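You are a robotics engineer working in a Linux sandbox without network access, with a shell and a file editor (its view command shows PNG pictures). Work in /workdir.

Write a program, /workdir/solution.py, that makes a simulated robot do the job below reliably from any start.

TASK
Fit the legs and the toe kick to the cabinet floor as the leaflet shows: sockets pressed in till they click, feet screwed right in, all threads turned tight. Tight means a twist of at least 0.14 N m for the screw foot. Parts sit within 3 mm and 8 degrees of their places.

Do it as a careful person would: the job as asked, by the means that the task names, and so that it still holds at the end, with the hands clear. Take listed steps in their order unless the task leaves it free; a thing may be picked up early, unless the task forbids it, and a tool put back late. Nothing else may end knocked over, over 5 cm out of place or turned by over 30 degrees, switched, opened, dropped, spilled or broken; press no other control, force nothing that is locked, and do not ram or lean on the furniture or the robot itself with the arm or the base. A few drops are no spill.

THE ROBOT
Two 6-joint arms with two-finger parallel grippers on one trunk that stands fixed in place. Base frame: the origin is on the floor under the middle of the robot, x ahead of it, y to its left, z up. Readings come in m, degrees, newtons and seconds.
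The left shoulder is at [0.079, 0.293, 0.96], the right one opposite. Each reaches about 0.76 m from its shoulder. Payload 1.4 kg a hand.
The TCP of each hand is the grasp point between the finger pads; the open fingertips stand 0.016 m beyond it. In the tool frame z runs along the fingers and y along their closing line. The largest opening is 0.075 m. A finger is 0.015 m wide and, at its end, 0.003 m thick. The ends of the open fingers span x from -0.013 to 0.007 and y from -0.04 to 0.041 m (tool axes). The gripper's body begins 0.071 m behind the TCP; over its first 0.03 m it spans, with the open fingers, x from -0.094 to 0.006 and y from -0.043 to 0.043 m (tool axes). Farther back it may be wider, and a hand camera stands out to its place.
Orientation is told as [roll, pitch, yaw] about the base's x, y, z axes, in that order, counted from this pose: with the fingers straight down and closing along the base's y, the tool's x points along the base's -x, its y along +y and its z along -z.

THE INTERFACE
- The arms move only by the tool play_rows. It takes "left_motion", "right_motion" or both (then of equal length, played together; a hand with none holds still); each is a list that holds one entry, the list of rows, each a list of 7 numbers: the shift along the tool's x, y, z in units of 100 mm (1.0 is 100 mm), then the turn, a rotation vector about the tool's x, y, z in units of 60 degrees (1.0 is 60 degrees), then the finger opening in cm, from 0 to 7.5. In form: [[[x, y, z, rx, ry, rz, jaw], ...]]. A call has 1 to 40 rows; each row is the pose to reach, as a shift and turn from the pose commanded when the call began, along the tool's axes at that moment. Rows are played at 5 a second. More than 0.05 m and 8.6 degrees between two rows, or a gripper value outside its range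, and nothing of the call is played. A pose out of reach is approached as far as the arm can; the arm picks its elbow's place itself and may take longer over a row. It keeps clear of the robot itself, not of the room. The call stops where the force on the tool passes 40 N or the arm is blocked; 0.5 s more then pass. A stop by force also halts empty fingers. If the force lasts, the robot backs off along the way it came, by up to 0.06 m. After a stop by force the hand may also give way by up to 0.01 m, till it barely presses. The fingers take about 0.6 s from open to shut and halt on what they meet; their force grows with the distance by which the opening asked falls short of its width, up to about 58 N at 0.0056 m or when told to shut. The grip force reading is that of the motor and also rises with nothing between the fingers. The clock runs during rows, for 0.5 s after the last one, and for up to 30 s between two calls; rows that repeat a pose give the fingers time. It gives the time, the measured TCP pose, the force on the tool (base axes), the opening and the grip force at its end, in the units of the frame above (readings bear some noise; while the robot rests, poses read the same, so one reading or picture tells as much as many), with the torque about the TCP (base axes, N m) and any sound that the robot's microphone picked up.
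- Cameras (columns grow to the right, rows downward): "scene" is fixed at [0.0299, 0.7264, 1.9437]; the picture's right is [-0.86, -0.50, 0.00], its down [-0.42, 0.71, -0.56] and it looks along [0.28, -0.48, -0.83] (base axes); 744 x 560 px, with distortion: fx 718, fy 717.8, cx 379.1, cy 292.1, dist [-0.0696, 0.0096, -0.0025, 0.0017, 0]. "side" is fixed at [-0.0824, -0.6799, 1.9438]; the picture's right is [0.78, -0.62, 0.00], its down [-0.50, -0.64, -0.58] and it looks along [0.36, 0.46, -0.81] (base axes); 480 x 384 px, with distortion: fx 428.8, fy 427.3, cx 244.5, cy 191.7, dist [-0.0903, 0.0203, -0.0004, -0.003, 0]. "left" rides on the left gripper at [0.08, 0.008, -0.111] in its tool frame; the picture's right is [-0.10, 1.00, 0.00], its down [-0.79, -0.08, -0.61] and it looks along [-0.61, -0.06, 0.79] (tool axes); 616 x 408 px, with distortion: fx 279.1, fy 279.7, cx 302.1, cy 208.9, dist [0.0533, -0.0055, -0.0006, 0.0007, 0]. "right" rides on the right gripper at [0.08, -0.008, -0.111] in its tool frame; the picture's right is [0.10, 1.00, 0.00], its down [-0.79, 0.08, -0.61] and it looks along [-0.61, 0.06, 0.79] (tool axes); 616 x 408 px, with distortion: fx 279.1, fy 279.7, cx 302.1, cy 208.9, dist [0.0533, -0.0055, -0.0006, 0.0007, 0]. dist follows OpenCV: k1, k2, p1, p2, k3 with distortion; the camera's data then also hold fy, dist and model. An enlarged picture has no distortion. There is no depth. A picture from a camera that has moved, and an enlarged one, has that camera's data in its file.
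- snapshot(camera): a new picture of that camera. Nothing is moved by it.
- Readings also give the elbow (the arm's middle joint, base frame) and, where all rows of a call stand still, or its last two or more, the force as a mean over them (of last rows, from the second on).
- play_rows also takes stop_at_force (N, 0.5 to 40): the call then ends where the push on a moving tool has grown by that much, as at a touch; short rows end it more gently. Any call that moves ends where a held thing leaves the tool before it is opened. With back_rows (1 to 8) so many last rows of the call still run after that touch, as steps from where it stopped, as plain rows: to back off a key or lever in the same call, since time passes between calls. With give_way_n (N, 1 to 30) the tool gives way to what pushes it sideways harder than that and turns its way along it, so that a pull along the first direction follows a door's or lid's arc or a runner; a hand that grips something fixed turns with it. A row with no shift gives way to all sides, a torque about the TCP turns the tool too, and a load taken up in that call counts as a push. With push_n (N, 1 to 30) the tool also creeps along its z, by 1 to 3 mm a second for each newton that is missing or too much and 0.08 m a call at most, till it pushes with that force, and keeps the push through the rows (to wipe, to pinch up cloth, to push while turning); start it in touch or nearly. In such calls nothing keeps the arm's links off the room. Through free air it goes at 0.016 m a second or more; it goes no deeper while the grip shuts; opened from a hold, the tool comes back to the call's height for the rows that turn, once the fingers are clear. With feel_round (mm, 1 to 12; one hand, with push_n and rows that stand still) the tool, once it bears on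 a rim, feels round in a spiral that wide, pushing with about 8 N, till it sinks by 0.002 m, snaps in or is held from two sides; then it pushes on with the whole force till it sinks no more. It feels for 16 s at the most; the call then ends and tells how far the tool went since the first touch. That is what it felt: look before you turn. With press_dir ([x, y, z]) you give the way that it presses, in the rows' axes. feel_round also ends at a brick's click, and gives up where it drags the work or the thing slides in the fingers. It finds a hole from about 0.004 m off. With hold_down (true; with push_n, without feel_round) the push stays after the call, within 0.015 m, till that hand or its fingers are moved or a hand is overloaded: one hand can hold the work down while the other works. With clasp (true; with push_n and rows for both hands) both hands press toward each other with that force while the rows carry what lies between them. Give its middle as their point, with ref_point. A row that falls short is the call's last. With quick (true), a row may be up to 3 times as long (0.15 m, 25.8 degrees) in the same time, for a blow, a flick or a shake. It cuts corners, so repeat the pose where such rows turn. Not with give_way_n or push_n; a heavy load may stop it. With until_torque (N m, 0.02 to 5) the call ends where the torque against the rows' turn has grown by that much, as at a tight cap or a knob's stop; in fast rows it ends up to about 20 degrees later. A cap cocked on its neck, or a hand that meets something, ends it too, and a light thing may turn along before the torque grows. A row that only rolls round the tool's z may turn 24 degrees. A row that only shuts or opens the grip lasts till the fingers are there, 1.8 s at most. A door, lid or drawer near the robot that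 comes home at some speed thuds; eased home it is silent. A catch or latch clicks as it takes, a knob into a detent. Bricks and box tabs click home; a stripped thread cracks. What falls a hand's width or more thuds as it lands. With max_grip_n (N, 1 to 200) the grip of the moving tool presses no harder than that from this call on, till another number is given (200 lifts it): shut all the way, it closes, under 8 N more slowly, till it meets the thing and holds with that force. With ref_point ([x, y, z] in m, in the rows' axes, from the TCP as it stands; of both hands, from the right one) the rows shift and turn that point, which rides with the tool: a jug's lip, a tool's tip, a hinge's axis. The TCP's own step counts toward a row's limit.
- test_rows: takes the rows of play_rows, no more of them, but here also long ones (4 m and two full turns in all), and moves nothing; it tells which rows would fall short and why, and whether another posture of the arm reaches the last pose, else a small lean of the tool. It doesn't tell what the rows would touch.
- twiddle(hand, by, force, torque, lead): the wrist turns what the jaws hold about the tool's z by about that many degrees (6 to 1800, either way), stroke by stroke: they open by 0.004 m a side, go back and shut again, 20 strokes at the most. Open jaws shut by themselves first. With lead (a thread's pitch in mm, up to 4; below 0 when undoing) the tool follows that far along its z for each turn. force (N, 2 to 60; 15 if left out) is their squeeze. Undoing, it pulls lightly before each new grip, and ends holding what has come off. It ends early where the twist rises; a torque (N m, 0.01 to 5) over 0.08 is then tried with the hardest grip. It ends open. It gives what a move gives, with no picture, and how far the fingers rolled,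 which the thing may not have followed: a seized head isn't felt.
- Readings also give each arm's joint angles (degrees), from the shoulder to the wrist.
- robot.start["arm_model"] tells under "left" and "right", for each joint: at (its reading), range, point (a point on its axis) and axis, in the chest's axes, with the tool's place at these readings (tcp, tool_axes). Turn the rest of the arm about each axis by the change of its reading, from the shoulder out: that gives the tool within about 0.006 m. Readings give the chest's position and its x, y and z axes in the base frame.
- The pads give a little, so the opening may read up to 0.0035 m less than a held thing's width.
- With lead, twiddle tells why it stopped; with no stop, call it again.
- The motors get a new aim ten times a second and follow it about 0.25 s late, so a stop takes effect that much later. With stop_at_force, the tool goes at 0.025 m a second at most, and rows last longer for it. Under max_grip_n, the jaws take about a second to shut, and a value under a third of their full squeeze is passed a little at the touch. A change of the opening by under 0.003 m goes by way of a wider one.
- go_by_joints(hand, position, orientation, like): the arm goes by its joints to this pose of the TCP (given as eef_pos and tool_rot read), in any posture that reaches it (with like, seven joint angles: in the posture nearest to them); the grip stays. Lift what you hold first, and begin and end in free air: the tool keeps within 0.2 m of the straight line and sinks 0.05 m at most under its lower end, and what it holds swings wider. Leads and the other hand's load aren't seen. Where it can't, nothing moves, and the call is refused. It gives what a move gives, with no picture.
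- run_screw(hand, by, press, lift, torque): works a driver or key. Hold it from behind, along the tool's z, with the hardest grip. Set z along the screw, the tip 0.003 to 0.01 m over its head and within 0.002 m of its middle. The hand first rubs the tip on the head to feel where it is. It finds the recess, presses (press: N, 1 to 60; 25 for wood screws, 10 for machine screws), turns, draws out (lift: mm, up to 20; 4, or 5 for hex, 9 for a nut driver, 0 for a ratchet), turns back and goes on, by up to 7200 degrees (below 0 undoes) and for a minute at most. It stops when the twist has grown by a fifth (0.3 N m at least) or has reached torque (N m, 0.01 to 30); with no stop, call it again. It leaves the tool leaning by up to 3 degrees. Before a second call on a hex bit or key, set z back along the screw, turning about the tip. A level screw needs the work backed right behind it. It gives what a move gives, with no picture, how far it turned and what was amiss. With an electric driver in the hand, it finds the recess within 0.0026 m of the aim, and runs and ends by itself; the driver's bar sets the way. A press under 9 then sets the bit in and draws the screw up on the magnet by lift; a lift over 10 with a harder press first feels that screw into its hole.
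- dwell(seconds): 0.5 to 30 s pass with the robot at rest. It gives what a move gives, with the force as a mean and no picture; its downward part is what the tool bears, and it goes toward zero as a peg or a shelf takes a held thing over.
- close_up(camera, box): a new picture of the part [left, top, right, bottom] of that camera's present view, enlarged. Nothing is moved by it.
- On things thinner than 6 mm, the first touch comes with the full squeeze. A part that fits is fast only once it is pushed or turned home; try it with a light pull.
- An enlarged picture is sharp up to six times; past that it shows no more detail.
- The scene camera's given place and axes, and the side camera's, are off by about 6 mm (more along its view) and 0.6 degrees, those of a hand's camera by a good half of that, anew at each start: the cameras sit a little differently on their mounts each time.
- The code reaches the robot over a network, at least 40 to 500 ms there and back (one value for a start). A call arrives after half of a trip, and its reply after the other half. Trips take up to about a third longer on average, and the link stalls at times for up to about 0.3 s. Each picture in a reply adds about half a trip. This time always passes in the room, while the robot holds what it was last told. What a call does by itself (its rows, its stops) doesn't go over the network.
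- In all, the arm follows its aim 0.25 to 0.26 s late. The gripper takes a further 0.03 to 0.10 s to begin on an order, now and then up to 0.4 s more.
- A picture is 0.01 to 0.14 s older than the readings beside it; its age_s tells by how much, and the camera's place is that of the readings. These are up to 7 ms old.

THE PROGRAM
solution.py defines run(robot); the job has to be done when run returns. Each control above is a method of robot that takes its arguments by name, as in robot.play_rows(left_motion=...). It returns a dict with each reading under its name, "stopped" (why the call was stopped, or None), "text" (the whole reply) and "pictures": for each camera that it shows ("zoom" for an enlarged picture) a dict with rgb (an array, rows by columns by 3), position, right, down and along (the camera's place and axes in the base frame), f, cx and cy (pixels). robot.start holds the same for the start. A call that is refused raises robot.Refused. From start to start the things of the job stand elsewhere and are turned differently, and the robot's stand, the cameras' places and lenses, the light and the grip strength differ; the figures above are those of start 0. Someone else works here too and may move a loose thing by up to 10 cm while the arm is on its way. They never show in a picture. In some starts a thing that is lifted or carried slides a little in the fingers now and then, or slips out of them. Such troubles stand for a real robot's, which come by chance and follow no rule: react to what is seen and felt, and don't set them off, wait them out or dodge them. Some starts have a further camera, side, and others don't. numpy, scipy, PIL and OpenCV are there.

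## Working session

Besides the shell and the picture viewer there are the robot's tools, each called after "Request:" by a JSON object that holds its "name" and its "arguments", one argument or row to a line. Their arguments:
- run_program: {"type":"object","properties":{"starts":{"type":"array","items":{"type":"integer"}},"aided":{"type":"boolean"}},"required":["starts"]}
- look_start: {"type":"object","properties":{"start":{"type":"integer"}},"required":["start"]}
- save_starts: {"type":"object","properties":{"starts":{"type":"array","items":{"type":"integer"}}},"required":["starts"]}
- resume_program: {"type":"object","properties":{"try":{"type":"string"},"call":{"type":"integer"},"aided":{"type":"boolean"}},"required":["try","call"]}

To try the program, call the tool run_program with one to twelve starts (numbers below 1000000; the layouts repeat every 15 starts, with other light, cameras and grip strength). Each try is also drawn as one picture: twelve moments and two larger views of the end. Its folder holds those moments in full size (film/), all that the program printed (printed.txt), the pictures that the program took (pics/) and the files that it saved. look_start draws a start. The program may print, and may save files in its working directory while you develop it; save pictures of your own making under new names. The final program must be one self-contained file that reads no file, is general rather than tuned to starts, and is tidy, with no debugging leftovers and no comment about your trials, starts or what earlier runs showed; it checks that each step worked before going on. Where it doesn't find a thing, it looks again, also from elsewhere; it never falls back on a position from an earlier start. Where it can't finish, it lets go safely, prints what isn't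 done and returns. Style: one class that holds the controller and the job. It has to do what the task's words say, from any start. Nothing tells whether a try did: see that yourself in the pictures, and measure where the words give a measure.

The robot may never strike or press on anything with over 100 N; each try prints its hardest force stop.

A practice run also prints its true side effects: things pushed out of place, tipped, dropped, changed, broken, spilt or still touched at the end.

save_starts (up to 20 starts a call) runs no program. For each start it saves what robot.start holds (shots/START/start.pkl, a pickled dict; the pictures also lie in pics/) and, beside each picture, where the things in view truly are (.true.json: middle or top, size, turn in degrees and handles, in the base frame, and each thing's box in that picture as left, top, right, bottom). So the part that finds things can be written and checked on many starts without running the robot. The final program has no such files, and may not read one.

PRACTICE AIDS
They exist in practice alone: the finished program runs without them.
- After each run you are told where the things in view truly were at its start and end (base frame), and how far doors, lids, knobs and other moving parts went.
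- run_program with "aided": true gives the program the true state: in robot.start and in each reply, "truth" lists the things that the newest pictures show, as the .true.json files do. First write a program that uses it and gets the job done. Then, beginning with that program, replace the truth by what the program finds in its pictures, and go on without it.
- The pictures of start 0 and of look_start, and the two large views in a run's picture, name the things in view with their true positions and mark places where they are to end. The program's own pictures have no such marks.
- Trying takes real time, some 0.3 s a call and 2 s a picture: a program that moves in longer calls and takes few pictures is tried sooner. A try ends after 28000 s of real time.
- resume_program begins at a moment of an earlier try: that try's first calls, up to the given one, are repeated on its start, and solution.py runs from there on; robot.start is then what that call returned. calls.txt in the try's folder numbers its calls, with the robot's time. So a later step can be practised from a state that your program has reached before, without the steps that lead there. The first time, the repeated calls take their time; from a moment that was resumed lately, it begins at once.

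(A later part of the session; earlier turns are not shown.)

```bash
cd /workdir; cat src/m_job.py
```

```text
    # ------------------------------------------------------------------------------------------------ the legs

    def advance(self, name):
        """Brings one part of a kind to its leg, or does what has to come before that."""
        legs = LEGS[self.open_legs(name)]
        strays = [thing for thing in self.loose if thing.kind.name in LEG_PARTS
                  and np.linalg.norm(legs - middle_of(thing)[:2], axis=1).min() < 70 * MM]
        parts = strays[:1] or self.things(name)
        if not parts:
            self.doubts = []
            raise RuntimeError(f"no {name} is to be seen")
        fitting = parts[0].kind.name == name
        grasp = self.plan(parts, fitting)
        if not grasp or not grasp.firm:
            blocker = self.find_blocker(parts, legs, fitting, grasp.cost - 8 if grasp else np.inf)
            if blocker and blocker.kind.large:
                return self.stand_kick()
            if blocker:
                grasp = self.plan([blocker], False, reserved=[(middle_of(part), 0.17) for part in parts]) or grasp
        if not grasp:
            raise RuntimeError(f"no {parts[0].kind.name} can be brought to its place")
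        grasp = self.fetch(grasp)
        self.deliver(grasp.arm, grasp.prospects, grasp.firm)

    def find_blocker(self, parts, legs, fitting, cost):
        """The loose thing without which one of these parts could be handled for less than this cost, or None."""
        places = np.vstack([[middle_of(part) for part in parts], np.c_[legs, [FLOOR_TOP] * len(legs)]])
        others = [thing for thing in self.loose if thing.kind.name != "holder" and all(thing is not part for part in parts)
                  and apart(thing.pose, KICK_READY) > 20 * MM]
        others.sort(key=lambda thing: distances(places, [(thing.kind.shape, thing.pose)], 0.3).min())
        plans = [self.plan(parts, fitting, [other]) for other in others[:4]]
        costs = [plan.cost + 8 * other.kind.large if plan else np.inf for plan, other in zip(plans, others)]
        if costs and min(costs) < cost:
            return others[np.argmin(costs)]
        return others[self.random.integers(min(len(others), 1 + self.setbacks, 4))] if others and np.isinf(cost) else None

    def deliver(self, arm, prospects, firm):
        """Fits the part in the hand where it can go straight to a leg; else sets it down."""
        kind = arm.load.kind
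        for _ in range(2 * firm):
            cost, goal = self.best_place(arm, prospects.goals, prospects.goal_costs, kind.entry - kind.seat + HOVER)
            cost += blindness(inverse(arm.load.grip))
            if np.isinf(cost) or cost > self.best_place(arm, prospects.rests, prospects.rest_costs, RISE)[0] + 4:
                break
            leg = int(np.linalg.norm(LEGS - goal[:2, 3], axis=1).argmin())
            entry = self.take_aim(arm, leg, shift(z=kind.entry - kind.seat) @ goal)
            if entry is not None and self.feel_in(arm, entry):
                return self.leave_on_leg(arm, leg)
            self.move(arm, shift(z=kind.entry + HOVER - self.load_pose(arm)[2, 3]) @ true_pose(arm, arm.aim), 0.4)
        self.set_down(arm, prospects)

    def take_aim(self, arm, leg, entry):
        """Brings a part over its leg and sees both in one picture. Gives the pose in which it should enter, or None
        if it has slid in the fingers so far that the hand can't bring it there."""
        kind = arm.load.kind
        support = self.fitted.get(({"tube": "socket", "clip": "tube", "foot": "tube"}.get(kind.name), leg))
        shape, pose = (support.kind.shape, support.pose) if support else (LEG_HOLES, shift(*LEGS[leg]))
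        self.travel(arm, self.load_joints(arm, shift(z=HOVER) @ entry))
        view = self.regard_load(arm, carry(pose, shape.corners))
        spread = np.r_[np.array([2.5, 2.5, 0.2]) * MM, np.array([1, 1, 0] if kind.entry > 0.1 else [0.1, 0.1, 0.5]) * DEG + 1e-4]
        fit = fit_shape([view], shape, pose, spread, [(kind.shape, self.load_pose(arm)), *self.screens(support)])
        if fit and fit.score < FOUND:
            raise RuntimeError("the leg isn't where it was seen")
        if fit:
            entry = shift(*(carry(fit.pose, [(0, 0, kind.entry - pose[2, 3])])[0] - entry[:3, 3])[:2]) @ entry
        cost = pose_costs(arm, (shift(z=kind.seat - kind.entry) @ entry @ inverse(arm.load.grip))[None], arm.load.width,
                          self.bodies(), kind.entry - kind.seat, 25 * DEG)
        self.trim(arm)
        return entry if np.isfinite(cost[0]) else None

    def tap(self, arm, pose, force):
        """Lowers the load onto a pose and bears on it lightly. Tells where it got to from there."""
        path = np.array([self.load_joints(arm, shift(z=height * MM) @ pose) for height in (10, 10, 7, 4, 1.5, -2, -5)])
        stopped = self.play(arm, path[:4])
        self.trim(arm, 0.6)
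        stopped = stopped or self.play(arm, path[4:] + np.outer((0, 0.5, 1), self.leaning(arm, -UP * force, pose[:3, 3])))
        if not self.holds(arm) or (stopped and "reach" not in stopped):
            raise RuntimeError(f"the {arm.load.kind.name} was stopped over its leg: {stopped}")
        return self.load_pose(arm)[:3, 3] - pose[:3, 3]

    def feel_in(self, arm, entry):
        """Taps wherever the opening most likely is, until the part sinks in and goes home. Tells whether it did."""
        offsets = np.moveaxis(np.mgrid[-20:21, -20:21], 0, -1) * 0.25 * MM
        squares = (offsets ** 2).sum(-1) / MM ** 2
        belief, heights, drift = np.exp(-squares / 2) + 0.03 * np.exp(-squares / 12), [], np.zeros(2)
        for _ in range(12):
            aim = offsets.reshape(-1, 2)[ndimage.gaussian_filter(belief, 3.2).argmax()]
            rim = np.clip(np.median(heights) + 1 * MM, -2 * MM, 4 * MM) if heights else 0.0
            reached = self.tap(arm, shift(*aim - drift, rim) @ entry, 5 if arm.load.kind.name == "socket" else 3) + (*aim - drift, rim)
            sunk = reached[2] < np.median([-0.7 * MM, *heights]) - 1.3 * MM
            if sunk and self.push_home(arm, shift(*reached[:2]) @ entry):
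                return True
            heights.append(reached[2])
            drift = np.clip(drift + 0.4 * (reached[:2] - aim), -3 * MM, 3 * MM)
            belief *= 1 - 0.9 / (1 + np.exp((np.linalg.norm(offsets - reached[:2], axis=-1) - 1 * MM) / (0.2 * MM)))
        return False

    def push_home(self, arm, entry):
        """Presses a socket in until it clicks, or slides another part down as far as it goes. Tells whether it got there."""
        kind = arm.load.kind
        if kind.name == "socket":
            self.clicked = False
            for force in (8, 14, 19, 24, 29, 33):
                stopped = self.bear(arm, shift(z=-6 * MM) @ entry, force)
                if self.clicked or stopped or (force > 12 and self.load_pose(arm)[2, 3] > kind.entry - 2 * MM):
                    break
            return self.clicked or self.load_pose(arm)[2, 3] < kind.seat + 1 * MM
        seat = shift(z=kind.seat - kind.entry) @ entry
        if kind.name == "clip":
            seat = level(*(self.fitted["tube", int(np.linalg.norm(LEGS - seat[:2, 3], axis=1).argmin())].pose[:2, 3] + seat[:2, 3]) / 2, kind.seat)
        way = blend(entry, seat, np.linspace(0, 1, 3 + int((kind.entry - kind.seat) / (8 * MM)))[1:])
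        self.play(arm, self.load_joints(arm, way) + self.leaning(arm, -UP * 2, seat[:3, 3]))
        for force, turn in ((4, 0), (7, 4), (7, -4), (10, 0)):
            self.bear(arm, shift(z=-2 * MM) @ seat @ spin(2, turn * DEG), force)
            if self.load_pose(arm)[2, 3] < kind.seat + 2.5 * MM:
                return True
        return False

    def leave_on_leg(self, arm, leg):
        """Lets go of a part on its leg, a clip with its tab turned exactly to the front, and checks how it sits."""
        kind = arm.load.kind
        for _ in range(3 * (kind.name == "clip")):
            self.play(arm, arm.joints[None])
            self.regard_load(arm)
            here = self.load_pose(arm)
            if abs(heading(here)) < 0.8 * DEG:
                break
            self.play(arm, self.load_joints(arm, here @ spin(2, -heading(here)))[None])
        part = SimpleNamespace(kind=kind, pose=level(*self.load_pose(arm)[:2, 3], kind.seat, heading(self.load_pose(arm))))
        self.release(arm, kind.entry - kind.seat + HOVER)
        view = self.photo(arm.name, carry(part.pose, kind.shape.corners), 0.3)
        fit = fit_shape([view], kind.shape, part.pose, np.r_[np.array([1.5, 1.5, 3]) * MM, np.array([1, 1, 3]) * DEG], self.screens())
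        if not fit or fit.score < FOUND:
            raise RuntimeError(f"the {kind.name} isn't seen on its leg")
        part.pose = fit.pose
        self.note_on_leg(part, leg, 5 * MM)

    def screw_arc(self, foot):
        """The arm that can turn a foot farthest in one stroke, its grasp, the middle and the angle of the stroke, and
        the turn at which the hand comes and goes."""
        kind, choices = foot.kind, []
        for arm, pitch in itertools.product(self.arms, np.arange(0, 56, 5) * DEG):
            grasp = grasp_poses(kind.grip * UP, 0, pitch, BACKS[0] * np.sin(pitch))
            base = carry(arm.stand, [arm.links.base])[0]
            yaws = np.arctan2(*(foot.pose[:2, 3] - base[:2])[::-1]) + np.arange(115, -116, -5) * DEG
            poses = rigid(about(2, yaws), (*foot.pose[:2, 3], FOOT_HOME)) @ grasp
            turning, leaving = (np.isfinite(pose_costs(arm, poses, OPEN, self.bodies(foot), height - FOOT_HOME, margin=(6 * MM, room)))
                                for height, room in ((kind.seat, 5 * DEG), (OVER_FOOT, 2 * DEG)))
            for run in ndimage.find_objects(ndimage.label(turning)[0]):
                stroke, middle = min(np.ptp(yaws[run]), np.pi), yaws[run].mean()
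                merit = stroke * (1 - 0.6 * pitch) - 2 * (len(arm.sightings) < 5)
                if stroke > 17 * DEG and leaving[run].any():
                    choices.append(SimpleNamespace(arm=arm, grasp=grasp, middle=middle, stroke=stroke, merit=merit,
                                                   door=min(middle - yaws[run][leaving[run]], key=abs)))
        if not choices:
            raise RuntimeError("no hand can turn the foot")
        return max(choices, key=lambda choice: choice.merit)

    def arc_joints(self, arc, turns, heights):
        """Joint angles for the hand at a foot, turned clockwise from the middle of its stroke, with the foot at some heights."""
        places = np.r_[arc.axis, 0] + np.multiply.outer(heights, UP)
        return joints_for(arc.arm, rigid(about(2, arc.middle - np.asarray(turns)), places) @ arc.grasp)[0]

    def screw(self, leg):
        """Screws a foot in with a light grip by as much as the pictures show to be left, then tightens it with a hard one."""
        foot = self.fitted["foot", leg]
        arc = self.screw_arc(foot)
        arm, arc.axis, arc.arm.gap, tight = arc.arm, foot.pose[:2, 3], OPEN, False
        self.travel(arm, self.arc_joints(arc, arc.door, OVER_FOOT))
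        for _ in range(10):
            height = self.see_foot(arm, foot)
            if not hasattr(foot, "home"):
                foot.home = np.clip(height - foot.kind.seat, -3 * MM, 3 * MM) + FOOT_HOME
            left = (height - foot.home) / THREAD_PITCH * 2 * np.pi
            if tight and height < foot.home + 2.5 * MM:
                return self.tight.add(leg)
            arc.axis = (foot.pose[:2, 3] + LEGS[leg]) / 2
            self.trim(arm)
            self.follow(arm, self.arc_joints(arc, arc.door, height + np.array([20, 8, 0]) * MM))
            self.trim(arm, 0.5)
            if left > 50 * DEG and not tight:
                height = self.spin_foot(arc, height, left)
            else:
                tight = self.tighten(arc, height)
                foot.home -= 0.6 * MM * (not tight)
            self.follow(arm, self.arc_joints(arc, arc.door, np.linspace(height, OVER_FOOT, 4)))
        raise RuntimeError("the foot doesn't come right in and tight")

    def see_foot(self, arm, foot):
        """Measures a foot on its tube, and tells the height of its lower end."""
        view = self.photo(arm.name, carry(foot.pose, FOOT.corners), 0.5)
        spread = np.r_[np.array([3, 3, 3]) * MM, 1.5 * DEG, 1.5 * DEG, 1e-4]
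        fits = [fit_shape([view], FOOT, level(*foot.pose[:2, 3], z), spread, self.screens(foot), 2)
                for z in np.linspace(FOOT_HOME, foot.kind.seat, 3)]
        fit = max(filter(None, fits), key=lambda one: one.merit, default=None)
        if not fit or fit.score < FOUND:
            self.fitted = {key: part for key, part in self.fitted.items() if part is not foot}
            raise RuntimeError("the foot isn't seen on its tube")
        foot.pose = level(*carry(fit.pose, [foot.kind.grip * UP])[0, :2], fit.pose[2, 3])
        return fit.pose[2, 3]

    def swing(self, arc, start, end, heights):
        """Turns the hand about the foot's axis."""
        count = 2 + int(abs(end - start) / (14 * DEG))
        self.follow(arc.arm, self.arc_joints(arc, np.linspace(start, end, count), np.linspace(*heights, count)), quick=True)

    def grip_foot(self, arm, force):
        self.set_gap(arm, 0, max_grip_n=force)
        if abs(self.width(arm) - KINDS["foot"].width) > 5 * MM:
            raise RuntimeError("the fingers didn't close on the foot")

    def open_hand(self, arm):
        self.play(arm, arm.joints[None])
        self.set_gap(arm, OPEN)

    def spin_foot(self, arc, height, angle):
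        """Turns a foot in by an angle, stroke by stroke, with a grip that slips at the stop. Tells how high it should be then."""
        strokes = int(np.ceil(angle / arc.stroke))
        arm, half, now = arc.arm, angle / strokes / 2, arc.door
        for _ in range(strokes):
            self.swing(arc, now, -half, (height, height))
            self.grip_foot(arm, 14)
            lower = height - THREAD_PITCH * half / np.pi
            self.swing(arc, -half, half, (height - 1 * MM, lower - 1 * MM))
            now, height, stalled = half, lower, self.reading[f"{arm.name}_torque"][2] > 0.2
            self.open_hand(arm)
            if stalled:
                break
        self.swing(arc, now, arc.door, (height, height))
        return height

    def tighten(self, arc, height):
        """Twists a foot with the hardest grip, a little farther each time. Tells whether it stood the twist."""
        arm, tight = arc.arm, False
        turns = np.arange(-1, 1, 3 * DEG / min(arc.stroke / 2, 35 * DEG)) * min(arc.stroke / 2, 35 * DEG)
        self.swing(arc, arc.door, turns[0], (height, height))
        self.grip_foot(arm, 200)
        for turn in turns[1:]:
            self.follow(arm, self.arc_joints(arc, [turn], height - 1 * MM))
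            tight = self.reading[f"{arm.name}_torque"][2] > TIGHT
            if tight:
                break
        self.open_hand(arm)
        self.swing(arc, turn, arc.door, (height, height))
        return tight
```

```bash
cd /workdir; cat src/n_kick.py src/z_run.py dev/common.py dev/full.py; cat tools/lg.sh; cat tools/state.py tools/edit.py
```

```text
    # -------------------------------------------------------------------------------------------- the toe kick

    def kick_grasp(self, kick, goal):
        """The arm and the grasp, at the middle of the toe kick's upper edge, that best take it to a goal. To reach it
        the hand may lean across it; it rights itself in the fingers. Gives the leaning grasp and the righted one."""
        side, pitch, tilt = np.array(list(itertools.product((-90, 90), range(-20, 41, 5), range(0, 37, 3)))).T * DEG
        edge, upright = shift(-kick.kind.width / 2, 0, kick.kind.grip), grasp_poses(np.zeros(3), side, pitch, BACKS[0])
        leaning, righted = edge @ spin(1, -tilt) @ upright, edge @ upright
        costs = np.array([pose_costs(arm, kick.pose @ leaning, KICK_GAP, self.bodies(kick), askew=45 * DEG)
                          + pose_costs(arm, goal @ righted, KICK_GAP, self.bodies(kick)) + (tilt / (8 * DEG)) ** 2 + 3 * pitch ** 2
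                          for arm in self.arms])
        costs += self.random.uniform(0, min(self.setbacks, 3), costs.shape)
        number, best = np.unravel_index(costs.argmin(), costs.shape)
        if np.isinf(costs.min()):
            raise RuntimeError("the toe kick can't be reached")
        return self.arms[number], leaning[best], righted[best]

    def take_kick(self, goal, rise):
        if not self.things("toe kick"):
            raise RuntimeError("the toe kick isn't to be seen standing")
        kick = self.things("toe kick")[0]
        arm, leaning, righted = self.kick_grasp(kick, goal)
        arm.gap = KICK_GAP
        self.travel(arm, joints_for(arm, shift(z=RISE) @ kick.pose @ leaning)[0])
        self.look_closely(arm, kick)
        hand = kick.pose @ leaning
        self.close_on(arm, kick, hand, kick.kind.width)
        arm.load.grip = inverse(righted)
        arm.trail = arm.trail + self.leaning(arm, UP * KICK_WEIGHT, hand[:3, 3])
        self.move(arm, shift(z=rise) @ hand, 0.25)
        return arm

    def regard_kick(self, arm):
        """Measures how the toe kick hangs in the hand: with the hand's camera, then against the floor with the fixed ones."""
        self.regard_load(arm)
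        views = [self.photo(name, carry(self.load_pose(arm), KICK.corners), 0.05) for name in self.stands]
        spread = np.r_[[1.5 * MM] * 3, [0.7 * DEG] * 3]
        fit = fit_shape(views, KICK, self.load_pose(arm), spread, finger_screens(self.pose(arm), self.width(arm)) + self.screens())
        if fit and fit.score > FOUND:
            arm.load.grip = inverse(self.pose(arm)) @ fit.pose

    def put_kick(self, arm):
        """Stands the toe kick in the hand on the floor, in front of the legs."""
        self.travel(arm, self.load_joints(arm, shift(z=30 * MM) @ KICK_READY))
        self.trim(arm)
        self.regard_kick(arm)
        self.move(arm, shift(z=12 * MM) @ KICK_READY @ inverse(arm.load.grip), 0.2)
        self.settle(arm, 1.5 * MM)
        self.move(arm, shift(z=-1 * MM) @ KICK_READY @ inverse(arm.load.grip), 0.06)
        self.bear(arm, shift(z=-2 * MM) @ KICK_READY, KICK_WEIGHT)
        kick = SimpleNamespace(kind=arm.load.kind, pose=level(*self.load_pose(arm)[:2, 3], FLOOR_TOP, heading(self.load_pose(arm))))
        self.loose.append(kick)
        arm.trail = arm.trail - self.leaning(arm, UP * KICK_WEIGHT, self.pose(arm)[:3, 3])
        self.release(arm, RISE)
        self.look_closely(arm, kick)

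    def stand_kick(self):
        self.put_kick(self.take_kick(KICK_READY, RISE))

    def see_tabs(self, views):
        """Where the middle between the clips' tabs is."""
        tabs = []
        for leg in FRONT_LEGS:
            clip = self.fitted["clip", leg]
            fit = fit_shape(views, CLIP, clip.pose, np.r_[0.7 * MM, 0.7 * MM, 0.1 * MM, 1e-3, 1e-3, 3 * DEG], self.screens(clip))
            clip.pose = fit.pose if fit and fit.score > LIKELY else clip.pose
            tabs.append(carry(clip.pose, [(-37.1 * MM, 0, 0)])[0])
        return np.mean(tabs, 0)

    def hang_kick(self):
        """Leans the toe kick against the clips' tabs, with its channels over them, and slides it down."""
        if not any(apart(kick.pose, KICK_READY) < 15 * MM for kick in self.things("toe kick")):
            return self.stand_kick()
        for arm in self.arms:
            self.park(arm)
        self.follow_floor()
        tabs = self.see_tabs([self.photo(name, carry(shift(*LEGS[leg], 46 * MM), CLIP.corners), 0.5) for leg in FRONT_LEGS for name in self.stands])
        home = shift(tabs[0], tabs[1], FLOOR_TOP)
        arm = self.take_kick(KICK_HOME, 38 * MM)
        for number, offset in enumerate(np.array([0, 2, -2, 0, 4, -4, 1, -1]) * MM):
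            over = shift(y=offset, z=38 * MM) @ home
            for look in (number % 3 == 0, False):
                self.move(arm, shift(x=-13 * MM) @ over @ inverse(arm.load.grip), 0.3)
                self.settle(arm, 0.8 * MM, 3)
                if look:
                    self.regard_kick(arm)
            if self.slide_kick(arm, over):
                break
        else:
            raise RuntimeError("the toe kick doesn't go down on the tabs")
        kick = SimpleNamespace(kind=arm.load.kind, pose=level(*self.load_pose(arm)[:2, 3], FLOOR_TOP))
        self.loose.append(kick)
        arm.trail = arm.trail - self.leaning(arm, UP * KICK_WEIGHT, self.pose(arm)[:3, 3])
        self.release(arm, RISE + 20 * MM)
        self.park(arm)
        self.follow_floor()
        views = [self.photo(name, carry(kick.pose, KICK.corners), 0.05) for name in self.stands]
        fit = fit_shape(views, KICK, kick.pose, np.r_[3 * MM, 3 * MM, 0.3 * MM, 0.1 * DEG, 1 * DEG, 1 * DEG], self.screens(kick))
        if not fit or fit.score < FOUND or np.abs((carry(fit.pose, KICK.corners) - carry(KICK_HOME, KICK.corners))[:16:2]).max() > 4 * MM:
            raise RuntimeError("the toe kick isn't in its place")
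        kick.pose, self.kick_hung = fit.pose, True

    def slide_kick(self, arm, over):
        """Presses the toe kick's back lightly against the tabs and lowers it. Tells whether it got down to the floor."""
        push = self.leaning(arm, np.array([1.5, 0, 0]), over[:3, 3])
        self.follow(arm, self.load_joints(arm, blend(shift(x=-13 * MM) @ over, over, np.linspace(0.2, 1, 5))))
        self.follow(arm, self.load_joints(arm, over) + np.outer((0.3, 0.6, 1), push))
        start, down = over, self.leaning(arm, -UP * 2, self.pose(arm)[:3, 3])
        for drop, least in ((14 * MM, 8 * MM), (42 * MM, 33 * MM)):
            end = shift(z=-drop) @ over
            self.follow(arm, self.load_joints(arm, blend(start, end, np.linspace(0.15, 1, 7))) + push + down)
            start = end
            if self.load_pose(arm)[2, 3] > over[2, 3] - least:
                self.follow(arm, self.load_joints(arm, blend(self.load_pose(arm), over, np.linspace(0, 1, 4))))
                return False
        return True

    # ------------------------------------------------------------------------------------------------- the job

    def prepare(self):
        """Clears the fixed cameras' view, finds the floor and the leaflet, and learns the arms' errors."""
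        for arm in self.arms:
            self.park(arm)
            self.renew_order(arm)
        if "leaflet" not in self.fixtures:
            self.find_floor()
            self.find_leaflet()
        for arm in self.arms:
            if len(arm.sightings) < 5:
                self.calibrate(arm)
        self.ready = True

    def let_go(self, arm):
        """After a setback: sets down what the hand still holds, or just opens it, and rises clear."""
        if self.holds(arm) and not hasattr(arm.load, "troubled"):
            arm.load.troubled, kind = True, arm.load.kind
            height = 60 * MM if kind.large else kind.entry + HOVER
            self.move(arm, shift(z=max(height - self.load_pose(arm)[2, 3], 5 * MM)) @ self.pose(arm), 0.3)
            if kind.large:
                self.put_kick(arm)
            else:
                self.set_down(arm, self.prospects(kind, True, False, (), ()))
        arm.load = None
        if self.pose(arm)[2, 3] < 0.17:
            self.play(arm, arm.joints[None])
            self.set_gap(arm, max(arm.gap, self.width(arm) + SPARE))
            self.follow(arm, self.rows_along(arm, way_up(arm, arm.aim, 0.18 - self.pose(arm)[2, 3], 0), 0.5))

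    def still_to_do(self):
        steps = [f"{len(self.open_legs(name))} x {name}" for name in LEG_PARTS if self.open_legs(name)]
        steps += [f"{len(LEGS) - len(self.tight)} x screwing a foot tight"] * (len(self.tight) < len(LEGS))
        return steps + ["the toe kick"] * (not self.kick_hung)

    def next_step(self):
        """Does the next thing in the leaflet's order."""
        slack = [leg for name, leg in self.fitted if name == "foot" and leg not in self.tight]
        names = [name for name in LEG_PARTS if self.open_legs(name)]
        if slack:
            self.screw(slack[0])
        elif names:
            self.advance(names[0])
        else:
            self.hang_kick()

    def work(self):
        """Works through the job; after each setback it lets go, looks at everything anew and goes on from there."""
        steps = 0
        while self.still_to_do() and self.setbacks <= MOST_SETBACKS and steps < MOST_STEPS:
            try:
                if self.surveyed:
                    steps += 1
                    self.next_step()
                else:
                    for arm in self.arms:
                        self.let_go(arm)
                    if not self.ready:
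                        self.prepare()
                    self.survey()
                    self.surveyed = True
            except (RuntimeError, ValueError, self.robot.Refused) as trouble:
                self.setbacks, self.surveyed = self.setbacks + 1, False
                print(f"Setback: {trouble}.")
        for arm in self.arms:
            for step in (self.let_go, self.let_go, self.park):
                try:
                    step(arm)
                except (RuntimeError, ValueError, self.robot.Refused) as trouble:
                    print(f"While clearing the {arm.name} hand: {trouble}.")
        print(f"Not done: {', '.join(self.still_to_do())}." if self.still_to_do() else "The legs and the toe kick are fitted.")


def run(robot):
    CabinetFitter(robot).work()


import pickle, time, os, glob, sys, traceback
np.set_printoptions(precision=2, suppress=True, linewidth=250)
def mmdeg(t): return (np.asarray(t) * np.r_[[1000] * 3, [1 / DEG] * 3]).round(1)
SHARED = {**{n: v for n, v in globals().items() if isinstance(v, SimpleNamespace)}, **{'kind ' + n: k for n, k in KINDS.items()}}
def shape_name(shape): return next((n for n, v in SHARED.items() if v is shape), '?')
class Saver(pickle.Pickler):
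    def persistent_id(s, o): return next((n for n, v in SHARED.items() if v is o), None) if isinstance(o, SimpleNamespace) else None
class Loader(pickle.Unpickler):
    def persistent_load(s, n): return SHARED[n]
class Counted:
    def __init__(s, robot): s.__dict__.update(r=robot, n=0)
    def __getattr__(s, k):
        a = getattr(s.r, k)
        if k in ('start', 'Refused'): return a
        def f(**kw): s.__dict__['n'] += 1; return a(**kw)
        return f
DEV = None
_fit_shape = fit_shape
def fit_shape(views, shape, guess, spread, screens=(), starts=4):
    fit = _fit_shape(views, shape, guess, spread, screens, starts)
    who = sys._getframe(1); names = []
    while who and len(names) < 3:
        if not who.f_code.co_name.startswith('<') and who.f_code.co_name != 'wrapped': names.append(who.f_code.co_name)
        who = who.f_back
    if DEV and names[0] not in ('search_view', 'check_open_legs', 'find_leaflet') and 'survey' not in names[:2]:
        DEV.fits += 1
        d = None if not fit else mmdeg(np.r_[fit.pose[:3, 3] - guess[:3, 3], to_twist(fit.pose @ inverse(guess))[3:]])
        DEV.say(f'  fit{DEV.fits} {names[0]}<{names[1]} {shape_name(shape)} v{[v.number for v in views]}', *(() if not fit else ('moved', d, 'at', mmdeg(to_twist(fit.pose)), 'score %.2f n %d' % (fit.score, fit.count))))
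        Saver(DEV.fitfile).dump(dict(n=DEV.fits, who=names, shape=shape, guess=guess, spread=spread, screens=list(screens), starts=starts, views=[v.number for v in views], fit=fit)); DEV.fitfile.flush()
    return fit
class Dev(CabinetFitter):
    KEEP = ('stands', 'arms', 'fixtures', 'loose', 'fitted', 'tight', 'kick_hung', 'doubts', 'floor_seen', 'surveyed', 'setbacks', 'random', 'ready')
    def __init__(s, robot):
        global DEV
        DEV = s; s.logfile = open('log.txt', 'w'); s.fitfile = open('fits.pkl', 'wb'); s.viewfile = open('views.pkl', 'wb'); s.statefile = open('states.pkl', 'wb')
        s.fits = s.nviews = 0; s.t0 = time.time(); s.active = None
        super().__init__(Counted(robot))
    def say(s, *a): print('#%d %.1f' % (s.robot.n, s.reading['time_s']), *a, file=s.logfile, flush=True)
    def photo(s, name, *a, **k):
        v = super().photo(name, *a, **k); s.nviews += 1; v.number = s.nviews
        d = {k: x for k, x in vars(v).items() if k not in ('rgb', 'blurs')}; d['jpg'] = cv2.imencode('.jpg', v.rgb, [cv2.IMWRITE_JPEG_QUALITY, 96, cv2.IMWRITE_JPEG_SAMPLING_FACTOR, cv2.IMWRITE_JPEG_SAMPLING_FACTOR_444])[1]; d['time'] = s.reading['time_s']
        Saver(s.viewfile).dump(d); s.viewfile.flush(); s.say(f'  view{v.number} {name}'); return v
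    def call(s, control, **a):
        r = super().call(control, **a); s.last = (control, a, r)
        if control != 'play_rows': s.tell(s.arms[HANDS.index(a['hand'])])
        return r
    def play(s, arm, path, **o):
        r = super().play(arm, path, **o); s.tell(arm); return r
    def tell(s, arm):
        control, a, r = s.last; h = arm.name; R = s.reading
        extra = {k: R[k] for k in R if not k.startswith(('left', 'right', 'chest', 'stop')) and k not in ('text', 'pictures', 'time_s', 'truth')}
        who = sys._getframe(2); names = []
        while who and len(names) < 2:
            if who.f_code.co_name not in ('follow', 'play', 'wrapped', 'call'): names.append(who.f_code.co_name)
            who = who.f_back
        P = s.load_pose(arm) if arm.load else s.pose(arm); A = true_pose(arm, arm.aim)
        s.say('   ', h[0], '<'.join(names), len(a.get(h + '_motion', [[]])[0]), 'load' if arm.load else 'tcp', (P[:3, 3] * 1000).round(1), 'off', mmdeg(np.r_[s.pose(arm)[:3, 3] - A[:3, 3], to_twist(s.pose(arm) @ inverse(A))[3:]]),
              'F', np.array(R[h + '_force']), 'T', np.array(R[h + '_torque']), 'gap %.1f' % (s.width(arm) * 1000), R[h + '_finger_force'], 'q', (arm.joints / DEG).round().astype(int), 'e', ((arm.sent - arm.joints) / DEG).round(2), *([f'!! {r} {extra}'] if r or extra else []))
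    def save(s):
        Saver(s.statefile).dump((s.robot.n, {k: getattr(s, k) for k in s.KEEP if hasattr(s, k)})); s.statefile.flush()
    def next_step(s):
        s.save(); s.say('STEP', s.still_to_do()[0], 'real %.0f cpu %.0f' % (time.time() - s.t0, time.process_time()))
        super().next_step()
    def survey(s):
        s.save(); super().survey()
        s.say('SURVEY', [(t.kind.name, *(middle_of(t) * 1000).round().astype(int).tolist(), round(lean(t.pose) / DEG)) for t in s.loose], 'fitted', list(s.fitted), 'leaflet', mmdeg(to_twist(s.fixtures['leaflet'][1])))
    def calibrate(s, arm):
        super().calibrate(arm); e = arm.errors
        s.say('CALIB', arm.name, len(arm.sightings), 'zeros', e[ZEROS] / DEG, 'offset', hand_offset(e) * 1000, 'stand', mmdeg(e[STAND]), 'mount', mmdeg(e[MOUNT]))
    def close_on(s, arm, thing, hand, width):
        s.say('GRASP', arm.name, thing.kind.name, (middle_of(thing) * 1000).round(), 'pitch %.0f' % (180 - lean(hand) / DEG), 'joints', (joints_for(arm, hand)[0] / DEG).round())
        super().close_on(arm, thing, hand, width)
def noted(name):
    plain = getattr(Dev, name)
    def wrapped(s, *a, **k):
        try: r = plain(s, *a, **k)
        except Exception as e:
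            if not hasattr(e, 'told'): e.told = True; s.say('TROUBLE in', name, repr(e), [f.name + ':%d' % f.lineno for f in traceback.extract_tb(e.__traceback__) if f.name != 'wrapped'])
            raise
        if name in ('feel_in', 'push_home', 'tighten', 'slide_kick', 'tap'): s.say('RESULT' if name != 'tap' else '  tap', name, r if name != 'tap' else (r * 1000).round(1))
        return r
    setattr(Dev, name, wrapped)
for _n in 'feel_in push_home tighten slide_kick tap next_step survey prepare let_go'.split(): noted(_n)
def unpickled(fn):
    f = open(fn, 'rb')
    while True:
        try: yield Loader(f).load()
        except EOFError: return
def resumed(robot, run, call):
    """the fitter as it was at this call of an earlier try"""
    n = int(run.split('start')[1]); now = robot.start; robot.start = pickle.load(open(f'/workdir/shots/{n % 15}/start.pkl', 'rb')) if not os.path.exists(f'/workdir/runs/{run}/start.pkl') else pickle.load(open(f'/workdir/runs/{run}/start.pkl', 'rb'))
    s = Dev(robot); s.reading = now; s.robot.__dict__['n'] = call
    vars(s).update([state for k, state in unpickled(f'/workdir/runs/{run}/states.pkl') if k == call][-1]); return s
MOST_SETBACKS = 5
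def run(robot):
    pickle.dump(robot.start, open('start.pkl', 'wb'))
    s = Dev(robot); s.work(); s.save(); print('t', s.reading['time_s'], 'real %.0f cpu %.0f' % (time.time() - s.t0, time.process_time()))
#!/bin/bash
# lg.sh run from to [grep]: compact log lines by call number
awk -v a=$2 -v b=$3 '{n=substr($1,2)+0} n>=a && n<=b' /workdir/runs/$1*/log.txt | grep -vE "^#[0-9]+ [0-9.]+ +view" | grep -E "${4:-.}" | sed 's/  */ /g; s/\[ /[/g; s/\. / /g; s/\.\]/]/g; s/-0 /0 /g; s/the commanded pose is now the measured one//; s/<next_step//' | sed -E "${Q:-s/ q \[.*e \[[^]]*\]//}" | cut -c1-${W:-215}
import sys; sys.path.insert(0,'/workdir/tools')
from dv import *
import lib, glob
SHARED = {**{n: v for n, v in vars(lib).items() if isinstance(v, SimpleNamespace)}, **{'kind ' + n: k for n, k in KINDS.items()}}
class Loader(pickle.Unpickler):
    def persistent_load(s, n): return SHARED[n]
def unpickled(run,what):
    f = open(f'/workdir/runs/{run}/{what}.pkl', 'rb')
    while True:
        try: yield Loader(f).load()
        except EOFError: return
def views(run,numbers=None):
    out={}
    for d in unpickled(run,'views'):
        if numbers is None or d['number'] in numbers:
            d['rgb']=cv2.imdecode(d.pop('jpg'),1); d['blurs']={}; out[d['number']]=SimpleNamespace(**d)
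    return out
def fits(run): return {f['n']:SimpleNamespace(**f) for f in unpickled(run,'fits')}
def states(run): return list(unpickled(run,'states'))
def show(run,ns,which=0):
    F=fits(run); V=views(run,{n for k in ns for n in F[k].views}); ims=[]
    for k in ns:
        f=F[k]
        for n in f.views if which is None else f.views[which:which+1]:
            v=V[n]; im=bright(v.rgb); draw(im,v,f.shape,f.guess,(0,120,255),f.screens,0.7)
            if f.fit: draw(im,v,f.shape,f.fit.pose,(255,0,0),f.screens,0.9)
            cv2.putText(im,f'{run[4:]} fit{k} {f.who[0]} {f.fit.score if f.fit else 0:.2f}',(5,18),0,0.55,(0,255,0),2); ims.append(im)
    return ims
if __name__=='__main__':
    ims=[]
    for a in sys.argv[1:]:
        run,ns=a.split(':'); ims+=show(run,[int(n) for n in ns.split(',')],None)
    sheet(ims,min(len(ims),2 if len(ims)<=4 else 3),scale=1 if len(ims)<=4 else 0.8)
def sub(p,*pairs):
    s=open(p).read()
    for a,b in zip(pairs[::2],pairs[1::2]):
        assert s.count(a)==1,(p,a,s.count(a)); s=s.replace(a,b)
    open(p,'w').write(s)
def between(p,a,b,new):
    s=open(p).read(); i=s.index(a); j=s.index(b,i) if b else len(s); open(p,'w').write(s[:i]+new+s[j:])
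```

```bash
cd /workdir; ls runs | tail -30; for n in 30 31 35 41 42 43; do echo "=== $n"; W=200 tools/lg.sh 018_start$n 0 99999 'TROUBLE|!!'; done
```

```text
013_start27
013_start28
014_start0
014_start1
014_start2
015_start10
015_start13
015_start2
015_start4
016_start1
016_start10
016_start12
016_start2
016_start4
016_start5
016_start8
016_start9
017_start2
018_start30
018_start31
018_start32
018_start33
018_start34
018_start35
018_start36
018_start38
018_start39
018_start41
018_start42
018_start43
=== 30
#53 95.5 TROUBLE in next_step RuntimeError("the tube isn't where it was seen") ['next_step:2104', 'next_step:2011', 'advance:1626', 'fetch:1518', 'look_closely:1505']
#70 142.2 TROUBLE in next_step RuntimeError("the tube isn't where it was seen") ['next_step:2104', 'next_step:2011', 'advance:1626', 'fetch:1518', 'look_closely:1505']
#117 226.6 l bear<push_home 2 load [73.8 120.9 4.7] off [41.9 -21.3 56.8 -5.1 -9.7 -0.2] F [2.1 -1.3 17.8] T [0.13 -0.12 0.02] gap 39.5 57.7 !! None {'heard': 'snap'}
#138 255.7 r bear<push_home 2 load [70.8 -119.9 6.4] off [29.9 8.1 59.4 1.7 -7.2 -0.1] F [1 -0.3 17.8] T [0.19 0.13 0.1 ] gap 39.6 57.9 !! None {'heard': 'snap'}
#158 280.0 r bear<push_home 2 load [-74.7 -120.7 8.4] off [-6 5.3 37.1 1.6 1.9 -0.2] F [-1.3 -1.6 18.1] T [0.17 -0.02 0.04] gap 39.8 57.9 !! None {'heard': 'snap'}
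#180 310.0 l bear<push_home 2 load [-79 122.8 5.9] off [34.9 -26.3 28.4 -5.8 -7.3 -0.1] F [1.3 -1 14.6] T [0.24 0.26 -0.04] gap 39.7 58.0 !! None {'heard': 'snap'}
#304 495.4 TROUBLE in next_step RuntimeError("the fingers didn't close on the clip") ['next_step:2104', 'next_step:2011', 'advance:1626', 'fetch:1525', 'close_on:2113', 'close_on:1541']
=== 31
#68 134.6 r bear<push_home 2 load [75.2 -121.9 6.2] off [20.6 8.9 43.1 2.2 -4.7 -0.1] F [3.3 1.8 18.3] T [-0.14 0.28 -0.05] gap 39.8 59.6 !! None {'heard': 'snap'}
#88 167.6 l bear<push_home 2 load [74.5 122.1 6.1] off [13.2 -14 39.8 -3.7 -3.8 0.1] F [-4.4 3 12.5] T [-0.07 0.2 -0.04] gap 39.8 59.7 !! None {'heard': 'snap'}
#108 196.5 l bear<push_home 2 load [-75.1 122.3 6.6] off [11.4 -21.9 30.5 -5.4 -2 0.3] F [0.3 -1 16.3] T [0.03 0.15 -0.02] gap 39.8 59.9 !! None {'heard': 'snap'}
#129 230.6 r bear<push_home 2 load [-74.7 -122.2 7.4] off [-0.7 5.8 22.2 1.5 1.1 -0.4] F [1.1 0.2 15.7] T [0.01 0.14 -0.01] gap 39.4 59.3 !! None {'heard': 'snap'}
#434 810.0 TROUBLE in next_step RuntimeError("the foot isn't where it was seen") ['next_step:2104', 'next_step:2011', 'advance:1626', 'fetch:1518', 'look_closely:1505']
=== 35
#68 108.8 r bear<push_home 2 load [74.9 -122 6.2] off [21.4 8.2 42.6 1.9 -4.7 0.1] F [2.5 0.2 19 ] T [0.16 -0.32 0.02] gap 40.0 58.2 !! None {'heard': 'snap'}
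#88 136.3 l bear<push_home 2 load [76.4 122.7 6 ] off [22.9 -19.9 56.3 -4.8 -5.3 0 ] F [0.6 -1 17.4] T [0.02 -0.25 -0.05] gap 39.8 57.7 !! None {'heard': 'snap'}
#107 159.8 l bear<push_home 2 load [-72.9 119.6 7.4] off [8 -18.6 33.2 -4.2 -0.9 0.1] F [1.1 -0.5 17.4] T [-0.1 0.08 -0.03] gap 39.8 58.1 !! None {'heard': 'snap'}
#127 186.0 r bear<push_home 2 load [-74.8 -122.4 7.1] off [-0.7 5.8 21.9 1.7 0.7 -0.2] F [0.6 0.1 16.8] T [-0.19 0.13 0.02] gap 39.8 57.9 !! None {'heard': 'snap'}
#205 290.4 l bear<push_home 2 load [-75.5 -122.4 25.9] off [1.2 0.5 0.1 0 0 0.1] F [2.5 -3.7 1.2] T [-0.06 0.02 -0.06] gap 32.8 57.8 !! stopped in row 2 (left hand): the force on the tool passed its l
#567 878.8 l move<take_kick 6 load [-135.7 -4.6 56.9] off [-0.9 -0.1 -0.3 0.1 0.1 -0.1] F [0.4 -1.1 0.4] T [0 -0.01 -0.01] gap 0.0 44.6 !! stopped in row 6 (left hand): the held thing left the tool;  
#567 878.8 TROUBLE in next_step RuntimeError('the left arm was stopped: stopped in row 6 (left hand): the held thing left the tool; ') ['next_step:2104', 'next_step:2013', 'hang_kick:1929', 'take_kick
=== 41
#65 108.6 r bear<push_home 2 load [71.9 -119.8 5.1] off [35.9 4.3 45.7 -0.5 -8.5 0.7] F [1 0.5 17 ] T [-0.14 0.3 -0.06] gap 39.6 54.3 !! None {'heard': 'snap'}
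#85 138.8 l bear<push_home 2 load [71.6 122.1 5.7] off [32.6 -6.2 50.7 -0.1 -7.7 -0.5] F [2 -0.8 16.9] T [0.08 0.31 0.08] gap 39.8 54.6 !! None {'heard': 'snap'}
#104 161.2 l bear<push_home 2 load [-77 123.7 8.1] off [12 -14.5 26.4 -3.5 -2.4 -0.1] F [-0.3 -0.4 16.7] T [0.13 0.11 -0.05] gap 39.8 54.3 !! None {'heard': 'snap'}
#124 186.7 r bear<push_home 2 load [-76.5 -121.1 6.8] off [3.9 8.6 23.8 2 -0.1 0 ] F [1.7 -0.2 15.9] T [-0.14 0.23 0.01] gap 39.6 54.8 !! None {'heard': 'snap'}
#229 334.7 TROUBLE in next_step RuntimeError("the clip can't be reached where it lies") ['next_step:2104', 'next_step:2011', 'advance:1626', 'fetch:1521']
#518 799.8 TROUBLE in next_step RuntimeError('no foot can be brought to its place') ['next_step:2104', 'next_step:2011', 'advance:1625']
#529 807.6 TROUBLE in next_step RuntimeError('no foot can be brought to its place') ['next_step:2104', 'next_step:2011', 'advance:1625']
#539 814.5 TROUBLE in next_step RuntimeError('no foot can be brought to its place') ['next_step:2104', 'next_step:2011', 'advance:1625']
#549 821.3 TROUBLE in next_step RuntimeError('no foot can be brought to its place') ['next_step:2104', 'next_step:2011', 'advance:1625']
#559 827.9 TROUBLE in next_step RuntimeError('no foot can be brought to its place') ['next_step:2104', 'next_step:2011', 'advance:1625']
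=== 42
#68 106.8 r bear<push_home 2 load [75.4 -119.6 4.6] off [44.3 4.3 61.2 0.7 -10.2 0.2] F [3.9 -0.3 17.3] T [0.1 -0.17 0.02] gap 39.6 56.4 !! None {'heard': 'snap'}
#88 135.0 r bear<push_home 2 load [70.7 120.3 4.9] off [54.3 29.2 68.2 6.5 -13.1 -0.8] F [-2.3 -1.3 11.9] T [-0.02 -0.01 -0.01] gap 39.6 55.9 !! None {'heard': 'snap'}
#107 162.9 r bear<push_home 2 load [-74.2 -120 6.3] off [16.7 3.3 31.6 0.5 -3.6 0.3] F [1.3 -1.2 18.8] T [0.02 0.28 -0.02] gap 39.6 55.6 !! None {'heard': 'snap'}
#128 194.8 l bear<push_home 2 load [-74.6 121.8 4.5] off [20.1 -27.1 50.1 -6.9 -4.5 0.2] F [0.6 -1.2 16.4] T [0.32 0.24 -0.08] gap 39.6 55.4 !! None {'heard': 'snap'}
#715 1211.5 TROUBLE in next_step RuntimeError("the hand didn't get down to the toe kick") ['next_step:2104', 'next_step:2013', 'hang_kick:1923', 'stand_kick:1908', 'take_kick:1877', 'close_on:2113', '
=== 43
#84 150.8 l bear<push_home 2 load [74.8 119.5 4.8] off [37 -12.3 48 -1.7 -8.7 -0.8] F [3.5 -2.2 17.6] T [0.26 0.24 0.1 ] gap 39.9 56.4 !! None {'heard': 'snap'}
#104 182.5 r bear<push_home 2 load [73.4 -120 6.4] off [29 5.6 46.1 0.1 -6.4 0.1] F [2.1 0.7 16.5] T [-0.04 0.3 0.01] gap 39.9 57.4 !! None {'heard': 'snap'}
#125 214.3 r bear<push_home 2 load [-75.3 119.5 5.3] off [12.2 15.4 54.1 3.6 -3.4 -0.1] F [-1.3 -1.6 16.8] T [-0.01 0.09 -0.08] gap 39.5 57.1 !! None {'heard': 'snap'}
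#145 247.9 l bear<push_home 2 load [-77.3 -119.8 5.1] off [24 -43.9 60.9 -10.2 -5.9 -0.3] F [-2.5 6 17.7] T [-0.45 0.2 -0.07] gap 39.9 56.7 !! None {'heard': 'snap'}
#465 799.3 TROUBLE in next_step RuntimeError('there is no clear way for the left arm') ['next_step:2104', 'next_step:2011', 'advance:1626', 'fetch:1516', 'go_over:1510', 'travel:1145']
#547 950.3 TROUBLE in next_step RuntimeError('no foot can be brought to its place') ['next_step:2104', 'next_step:2011', 'advance:1625']
#558 958.5 TROUBLE in next_step RuntimeError('no foot can be brought to its place') ['next_step:2104', 'next_step:2011', 'advance:1625']
#568 966.2 TROUBLE in next_step RuntimeError('no foot can be brought to its place') ['next_step:2104', 'next_step:2011', 'advance:1625']
#578 973.7 TROUBLE in next_step RuntimeError('no foot can be brought to its place') ['next_step:2104', 'next_step:2011', 'advance:1625']
#588 982.0 TROUBLE in next_step RuntimeError('no foot can be brought to its place') ['next_step:2104', 'next_step:2011', 'advance:1625']
```

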